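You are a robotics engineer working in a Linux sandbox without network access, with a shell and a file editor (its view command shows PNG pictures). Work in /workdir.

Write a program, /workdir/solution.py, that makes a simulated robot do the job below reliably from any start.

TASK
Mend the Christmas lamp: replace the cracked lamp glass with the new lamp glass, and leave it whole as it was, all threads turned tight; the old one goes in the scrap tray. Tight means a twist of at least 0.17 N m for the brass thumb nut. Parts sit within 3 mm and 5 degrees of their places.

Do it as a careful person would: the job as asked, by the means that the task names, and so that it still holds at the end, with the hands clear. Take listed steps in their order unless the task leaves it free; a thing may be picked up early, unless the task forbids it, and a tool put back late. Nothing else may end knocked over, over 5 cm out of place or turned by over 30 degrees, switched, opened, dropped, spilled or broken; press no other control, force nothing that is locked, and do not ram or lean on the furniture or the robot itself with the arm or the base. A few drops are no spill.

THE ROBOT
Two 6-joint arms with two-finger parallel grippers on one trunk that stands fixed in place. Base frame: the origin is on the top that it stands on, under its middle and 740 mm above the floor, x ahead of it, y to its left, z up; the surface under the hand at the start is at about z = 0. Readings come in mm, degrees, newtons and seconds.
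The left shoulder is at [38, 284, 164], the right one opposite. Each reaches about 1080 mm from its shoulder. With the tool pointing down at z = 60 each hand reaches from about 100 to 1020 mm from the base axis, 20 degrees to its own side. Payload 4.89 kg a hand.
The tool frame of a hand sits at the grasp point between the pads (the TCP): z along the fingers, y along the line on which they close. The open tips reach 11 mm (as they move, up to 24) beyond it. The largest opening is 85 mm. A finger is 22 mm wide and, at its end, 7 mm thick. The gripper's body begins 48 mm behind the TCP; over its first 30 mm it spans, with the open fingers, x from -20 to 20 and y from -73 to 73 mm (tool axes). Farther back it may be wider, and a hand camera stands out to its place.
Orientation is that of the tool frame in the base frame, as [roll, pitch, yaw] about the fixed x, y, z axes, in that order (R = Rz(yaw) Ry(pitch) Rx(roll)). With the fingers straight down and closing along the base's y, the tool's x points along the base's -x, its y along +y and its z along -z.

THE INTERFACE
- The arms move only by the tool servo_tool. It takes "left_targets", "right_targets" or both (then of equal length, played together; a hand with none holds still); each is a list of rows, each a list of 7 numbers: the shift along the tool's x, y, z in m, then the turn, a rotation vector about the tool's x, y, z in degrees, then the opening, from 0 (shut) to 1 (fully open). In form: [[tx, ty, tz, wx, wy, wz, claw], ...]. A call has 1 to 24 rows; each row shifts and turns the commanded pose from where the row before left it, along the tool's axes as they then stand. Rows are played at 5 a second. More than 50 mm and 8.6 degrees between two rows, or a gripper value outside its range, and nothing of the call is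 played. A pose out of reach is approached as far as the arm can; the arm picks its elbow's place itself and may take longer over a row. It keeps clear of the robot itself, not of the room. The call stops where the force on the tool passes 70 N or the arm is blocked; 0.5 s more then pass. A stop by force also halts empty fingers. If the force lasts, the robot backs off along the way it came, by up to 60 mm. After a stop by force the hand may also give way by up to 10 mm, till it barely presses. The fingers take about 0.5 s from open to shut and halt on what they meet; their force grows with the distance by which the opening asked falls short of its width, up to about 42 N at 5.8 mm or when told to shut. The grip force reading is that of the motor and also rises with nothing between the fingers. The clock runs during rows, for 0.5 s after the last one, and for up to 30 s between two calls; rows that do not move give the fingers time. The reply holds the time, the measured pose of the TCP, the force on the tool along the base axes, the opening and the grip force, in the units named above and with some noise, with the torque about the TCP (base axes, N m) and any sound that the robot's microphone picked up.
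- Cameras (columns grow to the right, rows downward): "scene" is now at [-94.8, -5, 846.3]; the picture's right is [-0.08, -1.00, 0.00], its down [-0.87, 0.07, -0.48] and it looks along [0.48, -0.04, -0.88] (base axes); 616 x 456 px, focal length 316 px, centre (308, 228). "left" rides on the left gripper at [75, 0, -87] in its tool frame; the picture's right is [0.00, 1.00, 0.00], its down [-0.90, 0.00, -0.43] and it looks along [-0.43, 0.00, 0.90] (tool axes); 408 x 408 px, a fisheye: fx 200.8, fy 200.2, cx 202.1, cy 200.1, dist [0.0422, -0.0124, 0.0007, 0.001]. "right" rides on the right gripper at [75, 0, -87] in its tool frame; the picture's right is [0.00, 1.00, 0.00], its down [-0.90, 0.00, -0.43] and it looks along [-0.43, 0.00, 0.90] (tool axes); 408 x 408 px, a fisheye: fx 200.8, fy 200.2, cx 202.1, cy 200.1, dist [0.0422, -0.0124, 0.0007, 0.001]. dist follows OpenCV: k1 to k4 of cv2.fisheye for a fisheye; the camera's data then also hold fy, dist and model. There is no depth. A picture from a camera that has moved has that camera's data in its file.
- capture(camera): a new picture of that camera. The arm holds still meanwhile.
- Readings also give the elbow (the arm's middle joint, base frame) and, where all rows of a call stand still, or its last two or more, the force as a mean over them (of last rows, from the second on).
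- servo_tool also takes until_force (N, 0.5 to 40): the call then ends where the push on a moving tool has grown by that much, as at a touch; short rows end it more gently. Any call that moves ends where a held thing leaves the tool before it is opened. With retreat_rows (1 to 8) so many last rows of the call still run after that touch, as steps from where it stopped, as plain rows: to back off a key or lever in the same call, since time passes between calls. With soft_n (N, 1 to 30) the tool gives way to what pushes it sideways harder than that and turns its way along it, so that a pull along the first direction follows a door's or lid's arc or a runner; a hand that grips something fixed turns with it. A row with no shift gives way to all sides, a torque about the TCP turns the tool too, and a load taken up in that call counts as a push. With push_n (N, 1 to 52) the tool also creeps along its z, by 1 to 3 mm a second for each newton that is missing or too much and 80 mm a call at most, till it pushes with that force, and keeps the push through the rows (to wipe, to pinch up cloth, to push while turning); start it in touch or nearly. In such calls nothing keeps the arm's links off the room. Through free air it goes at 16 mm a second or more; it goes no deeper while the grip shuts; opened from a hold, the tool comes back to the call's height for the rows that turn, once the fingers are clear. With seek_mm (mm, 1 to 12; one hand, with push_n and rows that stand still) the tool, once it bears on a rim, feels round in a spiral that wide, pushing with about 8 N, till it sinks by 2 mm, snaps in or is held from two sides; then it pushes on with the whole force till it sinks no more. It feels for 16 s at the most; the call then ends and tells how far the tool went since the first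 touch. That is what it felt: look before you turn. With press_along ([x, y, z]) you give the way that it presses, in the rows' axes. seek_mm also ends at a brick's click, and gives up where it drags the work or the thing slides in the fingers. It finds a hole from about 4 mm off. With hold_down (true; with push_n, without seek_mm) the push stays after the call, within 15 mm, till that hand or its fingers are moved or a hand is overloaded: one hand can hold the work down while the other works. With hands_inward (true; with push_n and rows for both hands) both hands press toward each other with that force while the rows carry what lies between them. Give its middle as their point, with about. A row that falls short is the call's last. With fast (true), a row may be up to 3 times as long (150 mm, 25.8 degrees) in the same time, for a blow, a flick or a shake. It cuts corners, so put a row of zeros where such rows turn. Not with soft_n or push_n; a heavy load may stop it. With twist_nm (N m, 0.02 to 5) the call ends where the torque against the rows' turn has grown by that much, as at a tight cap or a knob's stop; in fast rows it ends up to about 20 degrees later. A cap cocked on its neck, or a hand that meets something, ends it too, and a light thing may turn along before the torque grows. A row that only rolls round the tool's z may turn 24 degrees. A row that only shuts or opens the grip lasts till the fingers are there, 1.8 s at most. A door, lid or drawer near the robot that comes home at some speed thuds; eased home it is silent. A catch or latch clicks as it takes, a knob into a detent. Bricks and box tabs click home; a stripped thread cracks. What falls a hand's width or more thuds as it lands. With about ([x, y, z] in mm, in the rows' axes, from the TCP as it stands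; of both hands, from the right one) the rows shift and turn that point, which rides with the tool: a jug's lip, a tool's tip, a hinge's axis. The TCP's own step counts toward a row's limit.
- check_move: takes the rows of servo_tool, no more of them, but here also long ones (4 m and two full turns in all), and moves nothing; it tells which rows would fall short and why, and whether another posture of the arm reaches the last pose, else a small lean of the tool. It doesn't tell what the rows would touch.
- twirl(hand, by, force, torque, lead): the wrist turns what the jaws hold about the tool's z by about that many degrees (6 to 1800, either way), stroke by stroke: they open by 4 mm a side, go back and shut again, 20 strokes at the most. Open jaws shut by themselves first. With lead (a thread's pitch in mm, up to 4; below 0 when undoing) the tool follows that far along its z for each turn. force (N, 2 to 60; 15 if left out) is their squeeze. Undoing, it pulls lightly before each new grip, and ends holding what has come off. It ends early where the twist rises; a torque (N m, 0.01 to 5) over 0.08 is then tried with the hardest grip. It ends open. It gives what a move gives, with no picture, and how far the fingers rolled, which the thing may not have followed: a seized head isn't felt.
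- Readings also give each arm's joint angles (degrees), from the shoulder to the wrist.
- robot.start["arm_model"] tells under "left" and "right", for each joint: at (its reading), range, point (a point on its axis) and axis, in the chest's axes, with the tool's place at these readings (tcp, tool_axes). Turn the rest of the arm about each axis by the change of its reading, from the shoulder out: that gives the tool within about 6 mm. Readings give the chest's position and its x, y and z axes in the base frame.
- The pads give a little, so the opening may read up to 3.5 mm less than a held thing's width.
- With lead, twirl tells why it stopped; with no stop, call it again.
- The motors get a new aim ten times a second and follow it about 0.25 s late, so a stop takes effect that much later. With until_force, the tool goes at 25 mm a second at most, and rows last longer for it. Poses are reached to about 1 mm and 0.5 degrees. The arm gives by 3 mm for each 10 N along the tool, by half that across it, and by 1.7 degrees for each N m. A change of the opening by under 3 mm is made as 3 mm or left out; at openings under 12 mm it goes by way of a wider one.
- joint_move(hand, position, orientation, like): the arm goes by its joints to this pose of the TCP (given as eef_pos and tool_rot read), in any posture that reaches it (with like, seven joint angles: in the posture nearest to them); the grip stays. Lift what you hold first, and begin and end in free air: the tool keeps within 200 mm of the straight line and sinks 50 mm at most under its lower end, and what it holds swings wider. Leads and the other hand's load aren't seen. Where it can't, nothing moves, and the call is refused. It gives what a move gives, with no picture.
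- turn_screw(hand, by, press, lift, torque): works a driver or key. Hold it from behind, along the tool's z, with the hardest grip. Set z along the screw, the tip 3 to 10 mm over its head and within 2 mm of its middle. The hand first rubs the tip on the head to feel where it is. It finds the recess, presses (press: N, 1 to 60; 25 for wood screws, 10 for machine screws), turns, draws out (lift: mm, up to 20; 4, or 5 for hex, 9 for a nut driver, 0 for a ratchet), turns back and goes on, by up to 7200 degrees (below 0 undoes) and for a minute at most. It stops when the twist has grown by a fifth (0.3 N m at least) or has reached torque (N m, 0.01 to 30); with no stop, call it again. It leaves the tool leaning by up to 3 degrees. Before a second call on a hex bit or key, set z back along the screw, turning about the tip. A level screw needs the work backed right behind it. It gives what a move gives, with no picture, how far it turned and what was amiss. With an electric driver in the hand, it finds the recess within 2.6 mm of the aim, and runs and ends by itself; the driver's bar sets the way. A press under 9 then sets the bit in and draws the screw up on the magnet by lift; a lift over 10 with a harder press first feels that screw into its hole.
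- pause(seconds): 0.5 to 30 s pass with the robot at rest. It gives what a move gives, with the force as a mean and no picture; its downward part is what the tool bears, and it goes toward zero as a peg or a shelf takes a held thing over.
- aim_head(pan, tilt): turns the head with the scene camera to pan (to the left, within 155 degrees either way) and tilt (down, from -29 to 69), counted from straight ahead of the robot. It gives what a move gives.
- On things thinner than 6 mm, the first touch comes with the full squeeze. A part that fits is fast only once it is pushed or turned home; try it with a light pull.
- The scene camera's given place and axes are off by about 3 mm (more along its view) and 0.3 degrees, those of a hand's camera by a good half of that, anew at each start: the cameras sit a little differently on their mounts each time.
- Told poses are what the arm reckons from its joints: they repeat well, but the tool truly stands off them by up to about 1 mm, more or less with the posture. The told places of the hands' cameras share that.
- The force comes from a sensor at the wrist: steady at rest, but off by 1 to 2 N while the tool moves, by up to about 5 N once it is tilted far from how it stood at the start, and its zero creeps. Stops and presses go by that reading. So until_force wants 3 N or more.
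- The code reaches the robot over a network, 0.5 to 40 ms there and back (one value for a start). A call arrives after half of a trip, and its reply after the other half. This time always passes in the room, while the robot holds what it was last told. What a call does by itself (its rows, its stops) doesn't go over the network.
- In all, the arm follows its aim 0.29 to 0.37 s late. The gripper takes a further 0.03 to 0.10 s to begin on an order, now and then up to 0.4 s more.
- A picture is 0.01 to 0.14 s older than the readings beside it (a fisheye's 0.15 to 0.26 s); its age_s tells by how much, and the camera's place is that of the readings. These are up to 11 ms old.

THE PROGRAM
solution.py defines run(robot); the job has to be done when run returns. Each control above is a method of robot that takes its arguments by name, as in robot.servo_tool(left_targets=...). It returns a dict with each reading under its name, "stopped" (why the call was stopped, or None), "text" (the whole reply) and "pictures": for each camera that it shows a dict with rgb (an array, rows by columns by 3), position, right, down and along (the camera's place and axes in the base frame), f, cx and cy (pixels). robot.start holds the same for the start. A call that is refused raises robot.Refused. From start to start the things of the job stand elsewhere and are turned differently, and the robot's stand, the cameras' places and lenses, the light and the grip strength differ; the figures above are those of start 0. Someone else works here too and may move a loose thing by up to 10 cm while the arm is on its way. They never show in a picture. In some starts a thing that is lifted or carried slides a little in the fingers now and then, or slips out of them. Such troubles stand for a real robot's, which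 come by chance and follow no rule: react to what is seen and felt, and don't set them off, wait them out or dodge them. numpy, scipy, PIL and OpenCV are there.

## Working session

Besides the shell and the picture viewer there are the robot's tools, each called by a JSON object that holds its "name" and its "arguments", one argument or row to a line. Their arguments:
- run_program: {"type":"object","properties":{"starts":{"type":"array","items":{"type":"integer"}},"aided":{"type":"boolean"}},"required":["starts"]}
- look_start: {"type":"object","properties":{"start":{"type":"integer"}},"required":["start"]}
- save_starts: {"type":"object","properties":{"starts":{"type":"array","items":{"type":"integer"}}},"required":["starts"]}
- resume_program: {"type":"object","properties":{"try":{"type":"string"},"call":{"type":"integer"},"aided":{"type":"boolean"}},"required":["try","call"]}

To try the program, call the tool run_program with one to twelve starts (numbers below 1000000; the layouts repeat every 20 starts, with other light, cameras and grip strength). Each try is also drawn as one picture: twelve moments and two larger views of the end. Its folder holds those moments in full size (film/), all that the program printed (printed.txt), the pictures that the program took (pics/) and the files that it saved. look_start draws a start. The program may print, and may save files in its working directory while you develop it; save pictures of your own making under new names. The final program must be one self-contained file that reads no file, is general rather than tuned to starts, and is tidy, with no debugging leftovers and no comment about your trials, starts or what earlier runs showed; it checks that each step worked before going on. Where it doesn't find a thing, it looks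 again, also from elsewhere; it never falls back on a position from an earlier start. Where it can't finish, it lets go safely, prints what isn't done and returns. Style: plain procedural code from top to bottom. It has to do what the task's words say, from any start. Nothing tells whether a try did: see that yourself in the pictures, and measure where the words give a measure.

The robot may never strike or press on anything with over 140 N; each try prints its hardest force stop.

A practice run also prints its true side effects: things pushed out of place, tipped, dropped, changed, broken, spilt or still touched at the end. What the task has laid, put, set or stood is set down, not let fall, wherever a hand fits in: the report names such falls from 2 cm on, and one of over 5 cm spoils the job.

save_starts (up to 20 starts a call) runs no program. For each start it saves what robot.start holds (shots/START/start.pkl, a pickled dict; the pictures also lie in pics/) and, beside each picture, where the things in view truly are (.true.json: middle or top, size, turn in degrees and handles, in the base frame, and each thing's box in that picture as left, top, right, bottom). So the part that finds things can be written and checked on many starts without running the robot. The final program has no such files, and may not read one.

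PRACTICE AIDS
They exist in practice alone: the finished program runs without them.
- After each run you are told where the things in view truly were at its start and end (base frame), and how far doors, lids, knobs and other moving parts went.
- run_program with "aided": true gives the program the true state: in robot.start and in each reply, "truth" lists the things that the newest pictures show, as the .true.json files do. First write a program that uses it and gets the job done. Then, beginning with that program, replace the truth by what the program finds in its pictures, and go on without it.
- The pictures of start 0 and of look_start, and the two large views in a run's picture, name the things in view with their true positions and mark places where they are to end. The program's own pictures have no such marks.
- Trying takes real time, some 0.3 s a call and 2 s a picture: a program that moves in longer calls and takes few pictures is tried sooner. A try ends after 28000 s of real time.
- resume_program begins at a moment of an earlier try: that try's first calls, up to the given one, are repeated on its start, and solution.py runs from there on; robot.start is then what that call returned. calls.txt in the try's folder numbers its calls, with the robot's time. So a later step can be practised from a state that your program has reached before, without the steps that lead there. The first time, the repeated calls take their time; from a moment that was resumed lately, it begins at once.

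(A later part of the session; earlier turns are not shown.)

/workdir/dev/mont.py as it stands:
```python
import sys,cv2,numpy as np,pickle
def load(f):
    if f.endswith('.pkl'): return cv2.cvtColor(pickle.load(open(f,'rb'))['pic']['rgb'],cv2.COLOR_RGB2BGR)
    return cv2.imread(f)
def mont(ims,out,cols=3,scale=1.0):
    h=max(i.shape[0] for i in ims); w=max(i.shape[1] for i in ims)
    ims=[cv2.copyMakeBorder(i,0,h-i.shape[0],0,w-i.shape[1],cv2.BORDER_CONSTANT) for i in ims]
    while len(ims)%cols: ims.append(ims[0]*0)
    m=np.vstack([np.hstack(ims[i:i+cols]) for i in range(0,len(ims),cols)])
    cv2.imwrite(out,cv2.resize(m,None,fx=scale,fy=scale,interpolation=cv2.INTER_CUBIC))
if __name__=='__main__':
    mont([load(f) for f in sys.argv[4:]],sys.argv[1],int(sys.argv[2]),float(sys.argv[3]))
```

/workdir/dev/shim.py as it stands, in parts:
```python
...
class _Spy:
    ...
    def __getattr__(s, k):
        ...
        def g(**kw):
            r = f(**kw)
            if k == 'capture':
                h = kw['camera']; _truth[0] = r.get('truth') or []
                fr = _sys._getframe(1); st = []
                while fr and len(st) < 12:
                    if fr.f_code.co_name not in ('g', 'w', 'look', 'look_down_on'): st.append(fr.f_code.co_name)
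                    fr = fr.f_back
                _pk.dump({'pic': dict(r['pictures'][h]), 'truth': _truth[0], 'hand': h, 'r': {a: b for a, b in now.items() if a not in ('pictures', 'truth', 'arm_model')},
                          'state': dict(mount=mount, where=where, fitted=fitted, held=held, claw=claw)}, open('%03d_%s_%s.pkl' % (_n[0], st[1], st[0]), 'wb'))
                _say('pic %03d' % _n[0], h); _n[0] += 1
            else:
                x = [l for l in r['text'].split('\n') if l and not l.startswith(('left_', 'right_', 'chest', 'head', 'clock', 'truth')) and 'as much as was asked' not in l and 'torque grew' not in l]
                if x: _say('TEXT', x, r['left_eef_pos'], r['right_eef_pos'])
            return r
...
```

```bash
cd /workdir; grep -n "TEXT\|INJECT" runs/019_start21/log.txt | cut -c1-260; grep -A60 "INJECT cracked" runs/019_start21/log.txt | grep -v "spot \(tray\|new\|first\|second\)" | cut -c1-220 | head -50
```

```text
2:    0  TEXT ["right joints allow a turn about the tool's z of: [200.0, -140.0]"] [498.2, 258.1, 333.4] [359.1, -459.8, 349.6]
4:    3    TEXT ["left joints allow a turn about the tool's z of: [290.0, -50.0]"] [273.5, 99.9, 198.2] [359.6, -459.8, 350.0]
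5:    6    TEXT ["left joints allow a turn about the tool's z of: [290.0, -50.0]"] [273.8, 99.6, 198.0] [359.5, -459.8, 350.0]
8:    7    TEXT ["left joints allow a turn about the tool's z of: [210.0, -130.0]"] [264.6, 29.4, 198.0] [359.6, -459.8, 350.0]
9:   10    TEXT ["left joints allow a turn about the tool's z of: [210.0, -130.0]"] [264.6, 29.6, 198.0] [359.6, -459.8, 350.0]
11:   10    TEXT ["left joints allow a turn about the tool's z of: [130.0, -220.0]"] [256.9, -43.7, 238.8] [359.6, -459.8, 350.0]
12:   14    TEXT ["left joints allow a turn about the tool's z of: [130.0, -220.0]"] [256.8, -43.7, 238.7] [359.6, -459.8, 350.0]
14:   14    TEXT ["left joints allow a turn about the tool's z of: [30.0, -310.0]"] [264.7, 30.2, 198.2] [359.6, -459.8, 350.0]
15:   17    TEXT ["left joints allow a turn about the tool's z of: [30.0, -310.0]"] [264.5, 29.9, 197.6] [359.6, -459.8, 350.0]
19:   18  TEXT ["left joints allow a turn about the tool's z of: [140.0, -200.0]"] [358.2, 460.3, 351.6] [359.6, -459.8, 350.0]
21:   23    TEXT ["right joints allow a turn about the tool's z of: [40.0, -300.0]"] [358.3, 459.9, 351.9] [264.1, -45.4, 198.8]
22:   26    TEXT ["right joints allow a turn about the tool's z of: [40.0, -300.0]"] [358.3, 459.9, 351.9] [264.3, -45.5, 198.5]
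25:   27    TEXT ["right joints allow a turn about the tool's z of: [120.0, -220.0]"] [358.3, 459.8, 351.9] [264.4, 30.7, 198.5]
26:   30    TEXT ["right joints allow a turn about the tool's z of: [120.0, -220.0]"] [358.3, 459.8, 351.9] [264.4, 30.5, 198.5]
28:   31    TEXT ["right joints allow a turn about the tool's z of: [210.0, -140.0]"] [358.4, 459.8, 351.9] [263.2, 105.1, 238.5]
29:   34    TEXT ["right joints allow a turn about the tool's z of: [210.0, -140.0]"] [358.4, 459.8, 351.9] [263.2, 105.0, 238.4]
31:   35    TEXT ["right joints allow a turn about the tool's z of: [300.0, -40.0]"] [358.6, 459.7, 351.9] [264.5, 30.6, 198.6]
32:   38    TEXT ["right joints allow a turn about the tool's z of: [300.0, -40.0]"] [358.6, 459.8, 351.9] [264.7, 30.4, 198.9]
38:   38      TEXT ["right joints allow a turn about the tool's z of: [130.0, -210.0]"] [358.6, 459.8, 351.9] [338.9, 29.2, 198.8]
39:   44      TEXT ["right joints allow a turn about the tool's z of: [130.0, -210.0]"] [358.6, 459.8, 351.9] [338.9, 29.2, 198.9]
45:   45      TEXT ["right joints allow a turn about the tool's z of: [190.0, -160.0]"] [358.6, 459.7, 351.8] [264.3, -19.7, 223.9]
46:   47      TEXT ["right joints allow a turn about the tool's z of: [190.0, -160.0]"] [358.6, 459.8, 351.9] [264.4, -19.7, 184.5]
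47:   49      TEXT ["right joints allow a turn about the tool's z of: [190.0, -160.0]"] [358.6, 459.8, 351.9] [264.4, -19.7, 184.8]
50:   50      TEXT ["right joints allow a turn about the tool's z of: [190.0, -160.0]"] [358.5, 459.8, 351.9] [264.7, -20.5, 173.8]
51:   51      TEXT ["right joints allow a turn about the tool's z of: [190.0, -160.0]"] [358.6, 459.8, 351.9] [264.1, -20.7, 168.7]
52:   52      TEXT ["right joints allow a turn about the tool's z of: [190.0, -160.0]"] [358.5, 459.8, 351.9] [265.3, -20.6, 163.4]
53:   52      TEXT ["right joints allow a turn about the tool's z of: [190.0, -160.0]"] [358.6, 459.8, 351.9] [264.2, -20.6, 169.0]
54:   53      TEXT ["right joints allow a turn about the tool's z of: [190.0, -160.0]"] [358.5, 459.8, 351.9] [264.1, -20.5, 163.8]
55:   54      TEXT ["right joints allow a turn about the tool's z of: [190.0, -160.0]"] [358.6, 459.8, 351.9] [264.3, -20.9, 148.8]
57:   56      TEXT ["right joints allow a turn about the tool's z of: [190.0, -160.0]"] [358.5, 459.8, 351.9] [264.3, -20.7, 149.1]
58:   57      TEXT ["right joints allow a turn about the tool's z of: [190.0, -160.0]"] [358.5, 459.8, 351.9] [264.3, -20.7, 149.1]
62:   58      TEXT ["right joints allow a turn about the tool's z of: [10.0, -340.0]"] [358.6, 459.8, 351.9] [264.3, -20.7, 148.8]
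64:   61      TEXT ["right joints allow a turn about the tool's z of: [10.0, -340.0]"] [358.6, 459.8, 351.9] [264.4, -20.7, 148.9]
65:   62      TEXT ["right joints allow a turn about the tool's z of: [40.0, -310.0]"] [358.6, 459.8, 351.9] [264.4, -20.6, 149.0]
66:   64      TEXT ["right joints allow a turn about the tool's z of: [340.0, -10.0]"] [358.6, 459.8, 351.9] [264.4, -20.6, 149.8]
67:   68      TEXT ["right joints allow a turn about the tool's z of: [10.0, -340.0]"] [358.5, 459.8, 351.8] [264.4, -20.5, 149.5]
69:   71      TEXT ["right joints allow a turn about the tool's z of: [340.0, -10.0]"] [358.6, 459.8, 351.8] [264.2, -20.5, 150.7]
70:   76      TEXT ["right joints allow a turn about the tool's z of: [10.0, -340.0]"] [358.6, 459.8, 351.9] [264.6, -20.1, 151.8]
72:   81      TEXT ["right joints allow a turn about the tool's z of: [340.0, -10.0]"] [358.6, 459.8, 351.8] [264.6, -20.0, 152.7]
73:   85      TEXT ["right joints allow a turn about the tool's z of: [10.0, -340.0]"] [358.6, 459.8, 351.9] [264.7, -20.0, 151.6]
75:   88      TEXT ["right joints allow a turn about the tool's z of: [340.0, -10.0]"] [358.6, 459.7, 351.9] [264.8, -20.1, 152.6]
76:   92      TEXT ["right joints allow a turn about the tool's z of: [10.0, -340.0]"] [358.6, 459.8, 351.9] [264.8, -20.1, 152.8]
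78:   96      TEXT ["right joints allow a turn about the tool's z of: [340.0, -10.0]"] [358.6, 459.8, 351.9] [264.6, -20.3, 153.9]
79:  100      TEXT ["right joints allow a turn about the tool's z of: [10.0, -340.0]"] [358.6, 459.8, 351.9] [264.7, -20.1, 154.0]
81:  104      TEXT ["right joints allow a turn about the tool's z of: [340.0, -10.0]"] [358.6, 459.8, 351.8] [264.8, -20.2, 154.9]
82:  108      TEXT ["right joints allow a turn about the tool's z of: [10.0, -340.0]"] [358.6, 459.8, 351.9] [264.6, -20.0, 155.4]
84:  112      TEXT ["right joints allow a turn about the tool's z of: [340.0, -10.0]"] [358.6, 459.8, 351.9] [264.6, -20.1, 156.5]
85:  116      TEXT ["right joints allow a turn about the tool's z of: [340.0, -10.0]"] [358.6, 459.8, 351.9] [264.5, -20.1, 157.0]
86:  117      TEXT ["right joints allow a turn about the tool's z of: [340.0, -10.0]"] [358.6, 459.8, 351.8] [264.6, -20.4, 163.5]
88:  118    TEXT ["right joints allow a turn about the tool's z of: [340.0, -10.0]"] [358.6, 459.8, 351.8] [264.3, -20.6, 204.3]
89:  119    TEXT ["right joints allow a turn about the tool's z of: [240.0, -100.0]"] [358.5, 459.9, 351.9] [363.5, 189.7, 202.2]
90:  122    TEXT ["right joints allow a turn about the tool's z of: [240.0, -100.0]"] [358.5, 459.9, 351.9] [363.6, 189.6, 202.3]
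95:  123    TEXT ["right joints allow a turn about the tool's z of: [240.0, -100.0]"] [358.5, 459.7, 351.9] [400.7, 123.2, 203.7]
96:  125    TEXT ["right joints allow a turn about the tool's z of: [240.0, -100.0]"] [358.4, 459.9, 351.8] [400.3, 124.1, 60.5]
97:  126    TEXT ["right joints allow a turn about the tool's z of: [240.0, -100.0]"] [358.4, 459.8, 351.8] [400.5, 124.0, 60.6]
100:  127    TEXT ["right joints allow a turn about the tool's z of: [240.0, -100.0]"] [358.4, 459.9, 351.8] [401.0, 124.1, 38.7]
102:  130    TEXT ["right joints allow a turn about the tool's z of: [240.0, -100.0]"] [358.4, 459.9, 351.8] [401.0, 124.1, 38.6]
103:  131    TEXT ["right joints allow a turn about the tool's z of: [240.0, -100.0]"] [358.4, 459.9, 351.8] [400.8, 123.9, 73.9]
106:  132      TEXT ["right joints allow a turn about the tool's z of: [240.0, -100.0]"] [358.4, 459.8, 351.8] [400.2, 124.2, 198.1]
107:  133      TEXT ["right joints allow a turn about the tool's z of: [130.0, -220.0]"] [358.4, 459.8, 351.8] [339.2, 31.0, 198.0]
108:  137      TEXT ["right joints allow a turn about the tool's z of: [130.0, -220.0]"] [358.4, 459.8, 351.8] [339.2, 31.1, 198.0]
115:  138      TEXT ["right joints allow a turn about the tool's z of: [180.0, -160.0]"] [358.4, 459.9, 351.8] [264.4, 80.2, 224.6]
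116:  140      TEXT ["right joints allow a turn about the tool's z of: [180.0, -160.0]"] [358.4, 459.9, 351.8] [264.5, 80.3, 184.4]
117:  142      TEXT ["right joints allow a turn about the tool's z of: [180.0, -160.0]"] [358.4, 459.8, 351.8] [264.4, 80.3, 184.6]
120:  143      TEXT ["right joints allow a turn about the tool's z of: [180.0, -160.0]"] [358.4, 459.8, 351.8] [264.4, 79.1, 173.7]
121:  144      TEXT ["right joints allow a turn about the tool's z of: [180.0, -160.0]"] [358.4, 459.8, 351.8] [264.7, 80.3, 168.6]
122:  145      TEXT ["right joints allow a turn about the tool's z of: [180.0, -160.0]"] [358.4, 459.9, 351.8] [263.5, 79.1, 164.4]
123:  146      TEXT ["right joints allow a turn about the tool's z of: [180.0, -160.0]"] [358.4, 459.9, 351.8] [264.5, 80.3, 167.5]
124:  146      TEXT ["right joints allow a turn about the tool's z of: [180.0, -160.0]"] [358.4, 459.9, 351.8] [264.6, 79.4, 164.4]
125:  147      TEXT ["right joints allow a turn about the tool's z of: [180.0, -160.0]"] [358.4, 459.9, 351.8] [264.4, 80.4, 167.6]
126:  148      TEXT ["right joints allow a turn about the tool's z of: [180.0, -160.0]"] [358.4, 459.8, 351.8] [264.5, 79.3, 164.5]
127:  149      TEXT ["right joints allow a turn about the tool's z of: [180.0, -160.0]"] [358.4, 459.9, 351.8] [264.1, 79.1, 148.4]
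129:  150      TEXT ["right joints allow a turn about the tool's z of: [180.0, -160.0]"] [358.4, 459.8, 351.8] [264.1, 79.2, 148.5]
130:  151      TEXT ["right joints allow a turn about the tool's z of: [180.0, -160.0]"] [358.4, 459.9, 351.8] [264.1, 79.2, 148.5]
134:  152      TEXT ["right joints allow a turn about the tool's z of: [10.0, -340.0]"] [358.4, 459.8, 351.8] [264.1, 79.1, 149.1]
136:  155      TEXT ["right joints allow a turn about the tool's z of: [10.0, -340.0]"] [358.4, 459.9, 351.8] [264.2, 79.1, 149.5]
137:  156      TEXT ["right joints allow a turn about the tool's z of: [40.0, -310.0]"] [358.4, 459.8, 351.8] [264.4, 79.0, 149.5]
138:  158      TEXT ["right joints allow a turn about the tool's z of: [340.0, -10.0]"] [358.4, 459.9, 351.8] [263.8, 79.2, 150.4]
139:  162      TEXT ["right joints allow a turn about the tool's z of: [10.0, -340.0]"] [358.4, 459.8, 351.8] [264.0, 79.1, 150.8]
141:  165      TEXT ["right joints allow a turn about the tool's z of: [340.0, -10.0]"] [358.4, 459.9, 351.8] [263.7, 79.2, 151.5]
142:  169      TEXT ["right joints allow a turn about the tool's z of: [10.0, -340.0]"] [358.4, 459.9, 351.8] [263.9, 79.3, 151.6]
144:  173      TEXT ["right joints allow a turn about the tool's z of: [340.0, -10.0]"] [358.4, 459.9, 351.8] [263.9, 79.6, 152.8]
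145:  178      TEXT ["right joints allow a turn about the tool's z of: [10.0, -340.0]"] [358.4, 459.9, 351.8] [264.3, 79.5, 152.2]
147:  183      TEXT ["right joints allow a turn about the tool's z of: [340.0, -10.0]"] [358.4, 459.9, 351.8] [264.3, 79.5, 153.2]
148:  187      TEXT ["right joints allow a turn about the tool's z of: [10.0, -340.0]"] [358.4, 459.8, 351.8] [263.8, 79.5, 153.4]
150:  191      TEXT ["right joints allow a turn about the tool's z of: [340.0, -10.0]"] [358.4, 459.9, 351.8] [264.3, 79.4, 154.4]
151:  196      TEXT ["right joints allow a turn about the tool's z of: [10.0, -340.0]"] [358.4, 459.8, 351.8] [264.2, 79.5, 153.3]
153:  200      TEXT ["right joints allow a turn about the tool's z of: [340.0, -10.0]"] [358.4, 459.9, 351.8] [264.1, 79.6, 154.4]
154:  204      TEXT ["right joints allow a turn about the tool's z of: [10.0, -340.0]"] [358.4, 459.8, 351.8] [264.2, 79.6, 155.2]
156:  208      TEXT ["right joints allow a turn about the tool's z of: [340.0, -10.0]"] [358.4, 459.9, 351.8] [264.2, 79.8, 156.1]
157:  212      TEXT ["right joints allow a turn about the tool's z of: [340.0, -10.0]"] [358.4, 459.9, 351.8] [264.2, 79.8, 156.1]
158:  213      TEXT ["right joints allow a turn about the tool's z of: [340.0, -10.0]"] [358.4, 459.9, 351.8] [264.2, 79.5, 163.8]
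160:  214    TEXT ["right joints allow a turn about the tool's z of: [340.0, -10.0]"] [358.4, 459.9, 351.8] [264.3, 79.4, 202.6]
161:  216    TEXT ["right joints allow a turn about the tool's z of: [210.0, -130.0]"] [358.4, 459.8, 351.8] [399.9, 139.1, 201.7]
162:  220    TEXT ["right joints allow a turn about the tool's z of: [210.0, -130.0]"] [358.4, 459.9, 351.8] [399.8, 139.1, 201.8]
168:  220    TEXT ["right joints allow a turn about the tool's z of: [220.0, -120.0]"] [358.5, 459.6, 351.8] [400.6, 63.8, 201.8]
169:  222    TEXT ["right joints allow a turn about the tool's z of: [220.0, -120.0]"] [358.3, 460.0, 351.7] [400.5, 63.6, 60.4]
170:  223    TEXT ["right joints allow a turn about the tool's z of: [220.0, -120.0]"] [358.3, 460.0, 351.7] [400.6, 63.7, 60.8]
173:  224    TEXT ["right joints allow a turn about the tool's z of: [220.0, -120.0]"] [358.3, 460.0, 351.7] [401.3, 64.1, 38.2]
175:  227    TEXT ["right joints allow a turn about the tool's z of: [220.0, -120.0]"] [358.3, 460.0, 351.7] [401.3, 64.2, 38.2]
176:  229    TEXT ["right joints allow a turn about the tool's z of: [220.0, -120.0]"] [358.4, 460.0, 351.7] [401.0, 64.1, 73.3]
179:  229      TEXT ["right joints allow a turn about the tool's z of: [220.0, -120.0]"] [358.3, 459.9, 351.7] [401.1, 64.8, 198.2]
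180:  231      TEXT ["right joints allow a turn about the tool's z of: [130.0, -210.0]"] [358.3, 459.9, 351.7] [339.1, 30.0, 198.7]
181:  234      TEXT ["right joints allow a turn about the tool's z of: [130.0, -210.0]"] [358.3, 459.9, 351.7] [339.3, 29.9, 198.5]
189:  234      TEXT ["right joints allow a turn about the tool's z of: [120.0, -220.0]"] [358.3, 459.9, 351.7] [263.6, 29.8, 236.4]
190:  236      TEXT ["right joints allow a turn about the tool's z of: [120.0, -220.0]"] [358.3, 459.9, 351.7] [264.7, 30.5, 196.6]
191:  238      TEXT ["right joints allow a turn about the tool's z of: [120.0, -220.0]"] [358.3, 460.0, 351.7] [264.7, 30.5, 196.8]
194:  239      TEXT ["right joints allow a turn about the tool's z of: [120.0, -220.0]"] [358.3, 459.9, 351.7] [264.6, 30.3, 187.3]
195:  240      TEXT ["right joints allow a turn about the tool's z of: [120.0, -220.0]"] [358.3, 459.9, 351.7] [264.6, 30.2, 182.1]
196:  240      TEXT ["right joints allow a turn about the tool's z of: [120.0, -220.0]"] [358.3, 459.9, 351.7] [263.5, 30.1, 176.9]
197:  241      TEXT ["right joints allow a turn about the tool's z of: [120.0, -220.0]"] [358.3, 460.0, 351.7] [264.3, 30.1, 181.1]
198:  242      TEXT ["right joints allow a turn about the tool's z of: [120.0, -220.0]"] [358.3, 459.9, 351.7] [264.4, 30.2, 176.6]
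199:  243      TEXT ["right joints allow a turn about the tool's z of: [120.0, -220.0]"] [358.3, 460.0, 351.7] [264.9, 29.5, 162.3]
201:  244      TEXT ["right joints allow a turn about the tool's z of: [120.0, -220.0]"] [358.3, 459.9, 351.7] [264.9, 29.6, 162.7]
202:  246      TEXT ["right joints allow a turn about the tool's z of: [120.0, -220.0]"] [358.3, 460.0, 351.7] [264.9, 29.6, 162.7]
< truncated lines 117-591 >
1080:  934      TEXT ["right joints allow a turn about the tool's z of: [200.0, -140.0]", 'stops so far: 5, the hardest at 84 N'] [359.6, 459.7, 350.1] [422.7, 136.3, 198.4]
1081:  939      TEXT ["right joints allow a turn about the tool's z of: [200.0, -140.0]", 'stops so far: 5, the hardest at 84 N'] [359.6, 459.6, 350.1] [422.6, 136.8, 198.3]
1087:  941      TEXT ["right joints allow a turn about the tool's z of: [200.0, -140.0]", 'stops so far: 5, the hardest at 84 N'] [359.6, 459.6, 350.1] [400.9, 64.1, 198.8]
1088:  942      TEXT ["right joints allow a turn about the tool's z of: [200.0, -140.0]", 'stops so far: 5, the hardest at 84 N'] [359.4, 460.0, 350.1] [402.5, 63.9, 111.5]
1089:  943      TEXT ["right joints allow a turn about the tool's z of: [200.0, -140.0]", 'stops so far: 5, the hardest at 84 N'] [359.4, 460.1, 350.1] [401.9, 64.6, 72.5]
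1090:  945      TEXT ["right joints allow a turn about the tool's z of: [200.0, -140.0]", 'stops so far: 5, the hardest at 84 N'] [359.4, 460.1, 350.1] [401.9, 64.5, 72.7]
1093:  946      TEXT ["right joints allow a turn about the tool's z of: [200.0, -140.0]", 'stops so far: 5, the hardest at 84 N'] [359.4, 460.0, 350.1] [402.2, 64.0, 62.2]
1094:  948      TEXT ["right joints allow a turn about the tool's z of: [200.0, -140.0]", 'stops so far: 5, the hardest at 84 N'] [359.4, 460.1, 350.1] [401.6, 64.6, 56.6]
1095:  949      TEXT ["right joints allow a turn about the tool's z of: [200.0, -140.0]", 'stops so far: 5, the hardest at 84 N'] [359.4, 460.0, 350.1] [401.9, 64.7, 52.3]
1096:  950      TEXT ["right joints allow a turn about the tool's z of: [200.0, -140.0]", 'stops so far: 5, the hardest at 84 N'] [359.4, 460.1, 350.1] [401.7, 64.6, 36.5]
1098:  951      TEXT ["right joints allow a turn about the tool's z of: [200.0, -140.0]", 'stops so far: 5, the hardest at 84 N'] [359.4, 460.1, 350.1] [401.6, 64.7, 36.6]
1099:  953      TEXT ["right joints allow a turn about the tool's z of: [200.0, -140.0]", 'stops so far: 5, the hardest at 84 N'] [359.4, 460.1, 350.1] [401.6, 64.7, 36.6]
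1102:  954    TEXT ["right joints allow a turn about the tool's z of: [200.0, -140.0]", 'stops so far: 5, the hardest at 84 N'] [359.4, 460.0, 350.1] [401.1, 63.8, 201.2]
1103:  955    TEXT ["right joints allow a turn about the tool's z of: [210.0, -140.0]", 'stops so far: 5, the hardest at 84 N'] [359.4, 460.1, 350.1] [264.1, 105.8, 200.5]
1104:  957    TEXT ["right joints allow a turn about the tool's z of: [210.0, -140.0]", 'stops so far: 5, the hardest at 84 N'] [359.4, 460.1, 350.1] [264.6, 105.5, 200.4]
1107:  958    TEXT ["right joints allow a turn about the tool's z of: [210.0, -130.0]", 'stops so far: 5, the hardest at 84 N'] [359.4, 460.1, 350.0] [264.3, 78.6, 201.3]
1108:  958    TEXT ["right joints allow a turn about the tool's z of: [210.0, -130.0]", 'stops so far: 5, the hardest at 84 N'] [359.4, 460.0, 350.1] [264.6, 79.0, 172.5]
1109:  959    TEXT ["right joints allow a turn about the tool's z of: [210.0, -130.0]", 'stops so far: 5, the hardest at 84 N'] [359.4, 460.1, 350.1] [264.5, 78.9, 172.7]
1112:  960    TEXT ["right joints allow a turn about the tool's z of: [210.0, -130.0]", 'stops so far: 5, the hardest at 84 N'] [359.4, 460.1, 350.1] [264.5, 78.9, 172.7]
1113:  961    TEXT ["right joints allow a turn about the tool's z of: [210.0, -130.0]", 'stops so far: 5, the hardest at 84 N'] [359.4, 460.0, 350.1] [264.5, 78.9, 167.8]
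1114:  962    TEXT ["right joints allow a turn about the tool's z of: [210.0, -130.0]", 'stops so far: 5, the hardest at 84 N'] [359.4, 460.1, 350.1] [264.4, 78.8, 162.2]
1115:  962    TEXT ["right joints allow a turn about the tool's z of: [210.0, -130.0]", 'stops so far: 5, the hardest at 84 N'] [359.4, 460.0, 350.1] [264.5, 79.7, 154.2]
1118:  964      TEXT ["right joints allow a turn about the tool's z of: [10.0, -340.0]", 'stops so far: 5, the hardest at 84 N'] [359.4, 460.1, 350.1] [264.3, 79.2, 153.7]
1119:  967      TEXT ["right joints allow a turn about the tool's z of: [340.0, -10.0]", 'stops so far: 5, the hardest at 84 N'] [359.4, 460.1, 350.1] [264.3, 79.3, 154.8]
1121:  971      TEXT ["right joints allow a turn about the tool's z of: [10.0, -340.0]", 'stops so far: 5, the hardest at 84 N'] [359.4, 460.0, 350.1] [264.3, 79.4, 154.3]
1122:  976      TEXT ["right joints allow a turn about the tool's z of: [340.0, -10.0]", 'stops so far: 5, the hardest at 84 N'] [359.4, 460.1, 350.1] [264.2, 79.0, 153.0]
1124:  980      TEXT ["right joints allow a turn about the tool's z of: [10.0, -340.0]", 'stops so far: 5, the hardest at 84 N'] [359.4, 460.1, 350.1] [264.4, 79.3, 151.7]
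1125:  984      TEXT ["right joints allow a turn about the tool's z of: [340.0, -10.0]", 'stops so far: 5, the hardest at 84 N'] [359.4, 460.0, 350.1] [264.3, 79.3, 152.0]
1127:  988      TEXT ["right joints allow a turn about the tool's z of: [10.0, -340.0]", 'stops so far: 5, the hardest at 84 N'] [359.4, 460.1, 350.1] [264.2, 79.1, 151.2]
1128:  992      TEXT ["right joints allow a turn about the tool's z of: [340.0, -10.0]", 'stops so far: 5, the hardest at 84 N'] [359.4, 460.1, 350.1] [264.2, 79.1, 150.7]
1130:  996      TEXT ["right joints allow a turn about the tool's z of: [10.0, -340.0]", 'stops so far: 5, the hardest at 84 N'] [359.4, 460.0, 350.1] [264.5, 79.3, 149.7]
1131: 1000      TEXT ["right joints allow a turn about the tool's z of: [340.0, -10.0]", 'stops so far: 5, the hardest at 84 N'] [359.4, 460.1, 350.1] [264.3, 79.2, 151.2]
1133: 1004      TEXT ["right joints allow a turn about the tool's z of: [10.0, -340.0]", 'stops so far: 5, the hardest at 84 N'] [359.4, 460.1, 350.1] [264.5, 79.4, 150.3]
1134: 1010      TEXT ["right joints allow a turn about the tool's z of: [340.0, -10.0]", 'stops so far: 5, the hardest at 84 N'] [359.4, 460.1, 350.1] [264.4, 79.3, 149.3]
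1136: 1014      TEXT ["right joints allow a turn about the tool's z of: [110.0, -230.0]", 'stops so far: 5, the hardest at 84 N'] [359.4, 460.1, 350.1] [264.5, 79.1, 148.5]
1137: 1017      TEXT ["right joints allow a turn about the tool's z of: [30.0, -320.0]", 'stops so far: 5, the hardest at 84 N'] [359.4, 460.1, 350.1] [264.5, 79.2, 148.3]
1138: 1021      TEXT ["right joints allow a turn about the tool's z of: [90.0, -250.0]", 'stops so far: 5, the hardest at 84 N'] [359.4, 460.1, 350.1] [264.6, 79.4, 149.2]
1141: 1022      TEXT ["right joints allow a turn about the tool's z of: [90.0, -250.0]", 'stops so far: 5, the hardest at 84 N'] [359.4, 460.1, 350.1] [264.6, 79.3, 149.1]
1142: 1024      TEXT ["right joints allow a turn about the tool's z of: [90.0, -250.0]", 'stops so far: 5, the hardest at 84 N'] [359.4, 460.0, 350.1] [264.6, 79.3, 149.1]
1144: 1024      TEXT ["right joints allow a turn about the tool's z of: [90.0, -260.0]", 'stops so far: 5, the hardest at 84 N'] [359.4, 460.1, 350.1] [264.6, 79.3, 149.1]
1146: 1025      TEXT ["right joints allow a turn about the tool's z of: [80.0, -260.0]", 'stops so far: 5, the hardest at 84 N'] [359.4, 460.1, 350.1] [264.6, 79.3, 149.1]
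1148: 1026      TEXT ["right joints allow a turn about the tool's z of: [80.0, -260.0]", 'stops so far: 5, the hardest at 84 N'] [359.4, 460.1, 350.1] [264.6, 79.3, 149.1]
1150: 1027      TEXT ["right joints allow a turn about the tool's z of: [80.0, -260.0]", 'stops so far: 5, the hardest at 84 N'] [359.4, 460.1, 350.1] [264.6, 79.3, 149.1]
1152: 1028    TEXT ["right joints allow a turn about the tool's z of: [80.0, -260.0]", 'stops so far: 5, the hardest at 84 N'] [359.4, 460.1, 350.1] [264.6, 79.3, 149.1]
1153: 1029    TEXT ["right joints allow a turn about the tool's z of: [80.0, -260.0]", 'stops so far: 5, the hardest at 84 N'] [359.4, 460.1, 350.1] [264.3, 79.2, 184.2]
1154: 1030    TEXT ["right joints allow a turn about the tool's z of: [80.0, -260.0]", 'stops so far: 5, the hardest at 84 N'] [359.4, 460.1, 350.1] [264.3, 79.3, 183.9]
1158: 1030  TEXT ["right joints allow a turn about the tool's z of: [80.0, -260.0]", 'stops so far: 5, the hardest at 84 N'] [359.4, 460.1, 350.1] [264.2, 78.7, 198.6]
1159: 1031  TEXT ["right joints allow a turn about the tool's z of: [130.0, -210.0]", 'stops so far: 5, the hardest at 84 N'] [359.4, 460.0, 350.1] [338.9, 29.1, 198.4]
1160: 1033  TEXT ["right joints allow a turn about the tool's z of: [130.0, -210.0]", 'stops so far: 5, the hardest at 84 N'] [359.4, 460.0, 350.1] [338.8, 29.2, 198.4]
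1169: 1034  TEXT ["right joints allow a turn about the tool's z of: [160.0, -190.0]", 'stops so far: 5, the hardest at 84 N'] [359.4, 460.0, 350.1] [412.9, -190.1, 198.5]
1170: 1036  TEXT ["right joints allow a turn about the tool's z of: [160.0, -190.0]", 'stops so far: 5, the hardest at 84 N'] [359.5, 460.0, 350.1] [413.1, -189.7, 198.6]
1173: 1036  TEXT ["right joints allow a turn about the tool's z of: [160.0, -190.0]", 'stops so far: 5, the hardest at 84 N'] [359.4, 460.1, 350.1] [395.0, -191.9, 198.5]
1174: 1037  TEXT ["right joints allow a turn about the tool's z of: [160.0, -190.0]", 'stops so far: 5, the hardest at 84 N'] [359.4, 460.1, 350.1] [395.1, -191.9, 198.4]
1177: 1038  TEXT ["right joints allow a turn about the tool's z of: [160.0, -190.0]", 'stops so far: 5, the hardest at 84 N'] [359.4, 460.0, 350.1] [395.3, -193.2, 198.2]
1178: 1039  TEXT ["right joints allow a turn about the tool's z of: [200.0, -140.0]", 'stops so far: 5, the hardest at 84 N'] [359.4, 460.0, 350.1] [358.5, -459.1, 350.6]
1179: 1042  TEXT ["left joints allow a turn about the tool's z of: [140.0, -200.0]", 'stops so far: 5, the hardest at 84 N'] [359.4, 460.0, 350.0] [358.8, -459.1, 350.6]
  281    INJECT cracked glass [ 18.3 -27.8 222.3]
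  281    TEXT ["right joints allow a turn about the tool's z of: [180.0, -160.0]"] [358.3, 459.9, 351.7] [320.6, -53.6, 231.2]
  285    > take cracked glass
  285      TEXT ["right joints allow a turn about the tool's z of: [150.0, -190.0]"] [358.3, 460.0, 351.8] [392.4, -32.6, 176.0]
  286      TEXT ["right joints allow a turn about the tool's z of: [150.0, -190.0]"] [358.3, 460.0, 351.7] [392.1, -32.7, 176.2]
  287      pic 026 right
  287      spot cracked glass False [320.3 -53.7   9. ] yaw 90.7 tilt 0.0 q[0.12, 0.14, 0.15] err [  21.3 -227.7   15.5] yaw 0.0 ttilt 90
  287      TEXT ["right joints allow a turn about the tool's z of: [230.0, -110.0]"] [358.3, 459.9, 351.7] [299.6, 18.5, 176.1]
  290      TEXT ["right joints allow a turn about the tool's z of: [230.0, -110.0]"] [358.3, 460.0, 351.7] [299.8, 18.5, 176.1]
  291      pic 027 right
  291      spot cracked glass False [320.3 -53.7   9. ] yaw 90.7 tilt 0.0 q[0.12, 0.15, 0.14] err [  21.3 -227.7   15.5] yaw 0.0 ttilt 90
  291      TEXT ["right joints allow a turn about the tool's z of: [130.0, -210.0]"] [358.3, 460.0, 351.7] [316.2, -54.2, 205.6]
  294      TEXT ["right joints allow a turn about the tool's z of: [130.0, -210.0]"] [358.3, 460.0, 351.7] [316.1, -54.0, 205.6]
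  295      pic 028 right
  295      identify cracked glass [323.5 206.2  38.4] moved [43.3 69.1 29.4] tilt 91.0 q 0.65 n54 err [-2.9 -0.3  1.6] yaw 0.0 ttilt 90
  295      spot cracked glass False [320.3 -53.7   9. ] yaw 90.7 tilt 0.0 q[] err [  21.3 -227.7   15.5] yaw 0.0 ttilt 90
  295      TEXT ["right joints allow a turn about the tool's z of: [220.0, -120.0]"] [358.3, 460.0, 351.7] [320.7, -58.9, 205.8]
  299      TEXT ["right joints allow a turn about the tool's z of: [220.0, -120.0]"] [358.3, 460.0, 351.7] [320.8, -58.9, 205.8]
  300      pic 029 right
  300      spot cracked glass False [320.3 -53.7   9. ] yaw 90.7 tilt 0.0 q[0.17, 0.21, 0.22] err [  21.3 -227.7   15.5] yaw 0.0 ttilt 90
  300      TEXT ["right joints allow a turn about the tool's z of: [40.0, -300.0]"] [358.3, 459.9, 351.7] [319.1, -48.3, 206.0]
  305      TEXT ["right joints allow a turn about the tool's z of: [40.0, -300.0]"] [358.3, 460.0, 351.7] [319.1, -48.3, 206.0]
  306      pic 030 right
  306      identify cracked glass [278.6 170.3  18.5] moved [ 15.5  69.3 -18.4] tilt 20.0 q 0.70 n54 err [-14.8 -17.2  22.5] yaw 0.0 ttilt 90
  306      spot cracked glass False [320.3 -53.7   9. ] yaw 90.7 tilt 0.0 q[] err [  21.3 -227.7   15.5] yaw 0.0 ttilt 90
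  306      TEXT ["right joints allow a turn about the tool's z of: [240.0, -100.0]"] [358.3, 460.0, 351.7] [323.6, -52.2, 206.0]
  312      TEXT ["right joints allow a turn about the tool's z of: [310.0, -30.0]"] [358.3, 459.9, 351.7] [324.7, -52.9, 205.7]
  314      TEXT ["right joints allow a turn about the tool's z of: [310.0, -30.0]"] [358.3, 460.0, 351.7] [324.8, -52.9, 205.7]
  315      pic 031 right
  315      spot cracked glass False [320.3 -53.7   9. ] yaw 90.7 tilt 0.0 q[0.09, 0.08, 0.08] err [  21.3 -227.7   15.5] yaw 0.0 ttilt 90
  315      TEXT ["right joints allow a turn about the tool's z of: [130.0, -210.0]"] [358.3, 459.9, 351.7] [375.5, 23.9, 275.9]
  320      TEXT ["right joints allow a turn about the tool's z of: [130.0, -210.0]"] [358.3, 460.0, 351.7] [375.6, 23.8, 276.2]
  321      pic 032 right
  321      identify cracked glass [323.5 209.2  36.8] moved [43.9 40.5 27.8] tilt 84.0 q 0.58 n54 err [-1.   1.5  5.3] yaw 0.0 ttilt 90
  321      identify cracked glass [269.6 142.5  36.9] moved [ 2.  -3.9  0. ] tilt 90.0 q 0.73 n51 err [-2.1  1.   0.9] yaw 0.0 ttilt 90
  321      identify cracked glass [262.8 234.3  36.9] moved [-1.6 -0.7  0. ] tilt 90.0 q 0.46 n51 err [-3.6 33.   0.9] yaw 0.0 ttilt 90
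  321      identify cracked glass [239.2 202.1  36.9] moved [3.8 1.9 0. ] tilt 90.0 q 0.51 n51 err [-28.2  -0.2   0.9] yaw 0.0 ttilt 90
  321      spot cracked glass True [269.6 142.5  36.9] yaw 140.0 tilt 90.0 q[] err [-2.1  1.   0.9] yaw 0.0 ttilt 90
  321      TEXT ["right joints allow a turn about the tool's z of: [130.0, -210.0]"] [358.3, 460.1, 351.7] [369.6, 195.6, 175.7]
  325      TEXT ["right joints allow a turn about the tool's z of: [130.0, -210.0]"] [358.3, 460.0, 351.7] [369.8, 195.4, 176.0]
  326      pic 033 right
  326      spot cracked glass True [270.7 141.5  36.9] yaw 141.1 tilt 90.0 q[0.88, 0.95, 0.85] err [-1.7  0.6  0.9] yaw 0.0 ttilt 90
  326      spot roof True [381.4 -34.6   9. ] yaw -119.1 tilt 0.0 q[0.95] err [-0.6  0.4 -0.5] yaw 0.9 ttilt 0
  326      grasp_pose [299.6 177.3  50.1] yaw 51 lean 15 [ 0.3 -0.  -1. ] room -21
  326      TEXT ["right joints allow a turn about the tool's z of: [170.0, -180.0]"] [358.3, 460.0, 351.7] [311.8, 192.0, 175.8]
  328      TEXT ["right joints allow a turn about the tool's z of: [170.0, -180.0]"] [358.3, 459.9, 351.8] [312.0, 192.5, 122.3]
  329      TEXT ["right joints allow a turn about the tool's z of: [170.0, -180.0]"] [358.3, 460.0, 351.7] [304.4, 184.7, 84.7]
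  331      TEXT ["right joints allow a turn about the tool's z of: [170.0, -180.0]"] [358.3, 460.0, 351.7] [304.4, 184.6, 84.9]
  332      pic 034 right
  332      identify cracked glass [270.8 141.7  36.9] moved [0.2 0.2 0. ] tilt 90.0 q 0.82 n51 err [-1.4  0.7  0.9] yaw 0.0 ttilt 90
```

```bash
cd /workdir; sed -i "s/and 'torque grew' not in l/and 'torque grew' not in l and 'joints allow' not in l and 'stops so far' not in l/" dev/shim.py; for f in runs/019_*/log.txt; do sed -i -E "s/\"(left|right) joints allow[^\"]*\"(, )?//; s/'stops so far[^']*'//; /TEXT \[(, )?\]/d" $f; done; grep -n "TEXT\|INJECT" runs/019_start21/log.txt | cut -c1-240 | head -14; awk '$1>=332 && $1<470' runs/019_start21/log.txt | grep -v "spot \(tray\|new\|first\|second\|roof\)\|pic " | cut -c1-170 | head -40
```

```text
115:  281    INJECT cracked glass [ 18.3 -27.8 222.3]
178:  371      TEXT [, 'stopped in row 1 (right hand): the force on the tool passed its limit at 75 N (the readings are from after the stop); the commanded pose is now the measured one'] [358.3, 460.1, 351.7] [294.1, 188.7, 78.6]
179:  374      TEXT [, 'stopped in row 1 (right hand): the force on the tool passed its limit at 82 N (the readings are from after the stop); the commanded pose is now the measured one'] [358.3, 460.0, 351.7] [294.3, 188.5, 78.3]
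180:  376      TEXT [, 'stopped in row 3 (right hand): the force on the tool passed its limit at 75 N (the readings are from after the stop); the commanded pose is now the measured one'] [358.3, 460.1, 351.7] [294.6, 187.3, 79.7]
202:  396      TEXT [, 'stopped in row 1 (right hand): the force on the tool passed its limit at 76 N (the readings are from after the stop); the commanded pose is now the measured one'] [358.2, 460.6, 351.6] [294.3, 188.0, 78.1]
203:  399      TEXT [, 'stopped in row 1 (right hand): the force on the tool passed its limit at 84 N (the readings are from after the stop); the commanded pose is now the measured one'] [358.1, 460.8, 351.6] [294.7, 187.9, 77.7]
356:  643    INJECT roof [-11.7 -22.  187.7]
433:  769    INJECT first nut [ 64.4  22.7 193.3]
434:  769    TEXT ['heard: thud', ] [286.2, -13.4, 202.1] [359.0, -459.9, 350.0]
  332      identify cracked glass [270.8 141.7  36.9] moved [0.2 0.2 0. ] tilt 90.0 q 0.82 n51 err [-1.4  0.7  0.9] yaw 0.0 ttilt 90
  340      lower over 15.3 off [2.8 3.2] at [302.6 180.7  64.8] F [-2.0, -1.2, 1.9] T [0.21, -0.2, 0.03]
  343      spot cracked glass True [269.7 142.1  36.9] yaw 140.1 tilt 90.0 q[0.8, 0.98, 0.77] err [-1.1 -0.3  0.9] yaw 0.0 ttilt 90
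  343      grasp_pose [299.9 178.3  49.7] yaw 50 lean 20 [ 0.3 -0.  -0.9] room -22
  348      identify cracked glass [269.7 142.3  36.9] moved [0.1 0.2 0. ] tilt 90.0 q 0.71 n51 err [-1.1 -0.1  0.9] yaw 0.0 ttilt 90
  353      spot cracked glass True [269.8 141.7  36.9] yaw 140.4 tilt 90.0 q[0.81, 0.94, 0.87] err [-1.1 -0.5  0.9] yaw 0.0 ttilt 90
  353      grasp_pose [300.6 178.9  49.2] yaw 50 lean 25 [ 0.4 -0.  -0.9] room -23
  359      identify cracked glass [269.9 141.9  36.9] moved [0.1 0.2 0. ] tilt 90.0 q 0.75 n51 err [-1.1 -0.3  0.9] yaw 0.0 ttilt 90
  363      spot cracked glass True [269.7 142.3  36.9] yaw 140.1 tilt 90.0 q[0.83, 0.96, 0.66] err [-1.  -0.1  0.9] yaw 0.0 ttilt 90
  363      grasp_pose [295.8 179.   49.9] yaw 50 lean 18 [ 0.2 -0.3 -1. ] room -20
  369      identify cracked glass [270.  142.1  36.9] moved [ 0.3 -0.2  0. ] tilt 90.0 q 0.83 n51 err [-0.9 -0.2  0.9] yaw 0.0 ttilt 90
  371      TEXT [, 'stopped in row 1 (right hand): the force on the tool passed its limit at 75 N (the readings are from after the stop); the commanded pose is now the me
  374      TEXT [, 'stopped in row 1 (right hand): the force on the tool passed its limit at 82 N (the readings are from after the stop); the commanded pose is now the me
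  376      TEXT [, 'stopped in row 3 (right hand): the force on the tool passed its limit at 75 N (the readings are from after the stop); the commanded pose is now the me
  376      lower over 31.0 off [-1.4  8.5] at [294.6 187.3  79.7] F [-0.8, -1.2, 1.7] T [0.19, -0.07, 0.04]
  380      spot cracked glass True [270.1 142.   36.9] yaw 140.2 tilt 90.0 q[0.87, 0.98, 0.69] err [-1.7 -0.4 -0.1] yaw 0.0 ttilt 90
  380      grasp_pose [301.  179.   49.2] yaw 50 lean 25 [ 0.4 -0.  -0.9] room -22
  385      identify cracked glass [270.  142.2  36.9] moved [-0.   0.2  0. ] tilt 90.0 q 0.87 n3 err [-1.7 -0.2 -0.1] yaw 0.0 ttilt 90
  389      spot cracked glass True [269.8 142.   36.9] yaw 140.0 tilt 90.0 q[0.86, 0.96, 0.78] err [-1.8 -0.4 -0.1] yaw 0.0 ttilt 90
  389      grasp_pose [296.  178.6  49.9] yaw 50 lean 18 [ 0.2 -0.3 -1. ] room -20
  395      identify cracked glass [270.5 141.8  36.9] moved [ 0.7 -0.3  0. ] tilt 90.0 q 0.86 n3 err [-1.2 -0.7 -0.1] yaw 0.0 ttilt 90
  396      TEXT [, 'stopped in row 1 (right hand): the force on the tool passed its limit at 76 N (the readings are from after the stop); the commanded pose is now the me
  399      TEXT [, 'stopped in row 1 (right hand): the force on the tool passed its limit at 84 N (the readings are from after the stop); the commanded pose is now the me
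  402      lower over 32.2 off [-1.4  9.1] at [295.3 187.5  80.7] F [-0.6, -0.8, 2.8] T [0.16, -0.01, 0.02]
  406      spot cracked glass True [269.8 142.   36.9] yaw 140.0 tilt 90.0 q[0.91] err [-1.9  0.5 -0.1] yaw 0.0 ttilt 90
  406      grasp_pose [296.3 173.6  50.5] yaw 50 lean 5 [-0.1 -0.  -1. ] room -24
  410      identify cracked glass [270.1 141.8  36.9] moved [ 0.3 -0.1  0. ] tilt 90.0 q 0.65 n51 err [-1.7  0.5  0.9] yaw 0.0 ttilt 90
  414      spot cracked glass True [269.8 141.8  36.9] yaw 140.1 tilt 90.0 q[0.86, 0.97, 0.61] err [-1.9  0.4  0.9] yaw 0.0 ttilt 90
  414      grasp_pose [303.8 177.6  48.3] yaw 50 lean 33 [ 0.5  0.3 -0.8] room -21
  421      identify cracked glass [269.9 142.1  36.9] moved [0.1 0.3 0. ] tilt 90.0 q 0.67 n51 err [-1.8  0.6  0.9] yaw 0.0 ttilt 90
  428      lower over -0.1 off [-0.1 -0.1] at [303.8 177.8  48.3] F [-2.9, -1.4, 1.5] T [0.24, -0.42, 0.02]
  430    > put_aside right
  430      aside_pose [364.5 241.4  72.1] yaw 150 lean 20 arm 42 hand 40
  438      aside_pose [344.5 241.4  72.1] yaw 150 lean 20 arm 42 hand 53
  445      lower over 0.7 off [0.5 0.1] at [345.  241.5  72.8] F [-1.0, -0.7, 0.1] T [0.1, -0.15, -0.07]
  447    > take cracked glass
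  457      identify cracked glass [272.1 285.6  41.4] moved [-47.7  28.4  32.4] tilt 93.2 q 0.47 n54 err [0.1 1.7 2.1] yaw 0.0 ttilt 90
  457      identify cracked glass [272.6 283.9  36.9] moved [ 5.5 -0.9  0. ] tilt 90.0 q 0.77 n51 err [ 0.2 -0.6 -0.1] yaw 0.0 ttilt 90
  457      identify cracked glass [334.3 224.4  36.9] moved [80.8  5.6 -0. ] tilt 87.4 q 0.51 n51 err [-10.2 -15.3   1.8] yaw 0.0 ttilt 90
  457      spot cracked glass True [272.6 283.9  36.9] yaw 59.6 tilt 90.0 q[] err [ 0.2 -0.6 -0.1] yaw 0.0 ttilt 90
```

```bash
cd /workdir; python3 dev/mont.py /tmp/a.png 3 1.0 runs/019_start21/033*.pkl runs/019_start21/034*.pkl runs/019_start21/040*.pkl; python3 - <<'E'
import pickle,glob
for n in ('025','033','047'):
    d=pickle.load(open(glob.glob('runs/019_start21/%s*.pkl'%n)[0],'rb'))
    print([(t['name'],t['centre'],t['tilt']) for t in d['truth'] if 'glass' in t['name']], d['state']['where']['new glass'][0])
E
```

```text
[('new lamp glass', [261.0, 211.0, 52.0], 0), ('cracked lamp glass', [265.0, 30.0, 74.0], 0)] [260.54654092 212.0111993    8.99999898]
[('new lamp glass', [260.0, 212.0, 52.0], 0), ('cracked lamp glass', [299.0, 174.0, 36.0], 90)] [260.54654092 212.0111993    8.99999898]
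[('new lamp glass', [259.0, 214.0, 52.0], 0), ('cracked lamp glass', [299.0, 174.0, 36.0], 90)] [259.80836606 215.30441969   8.99999898]
```

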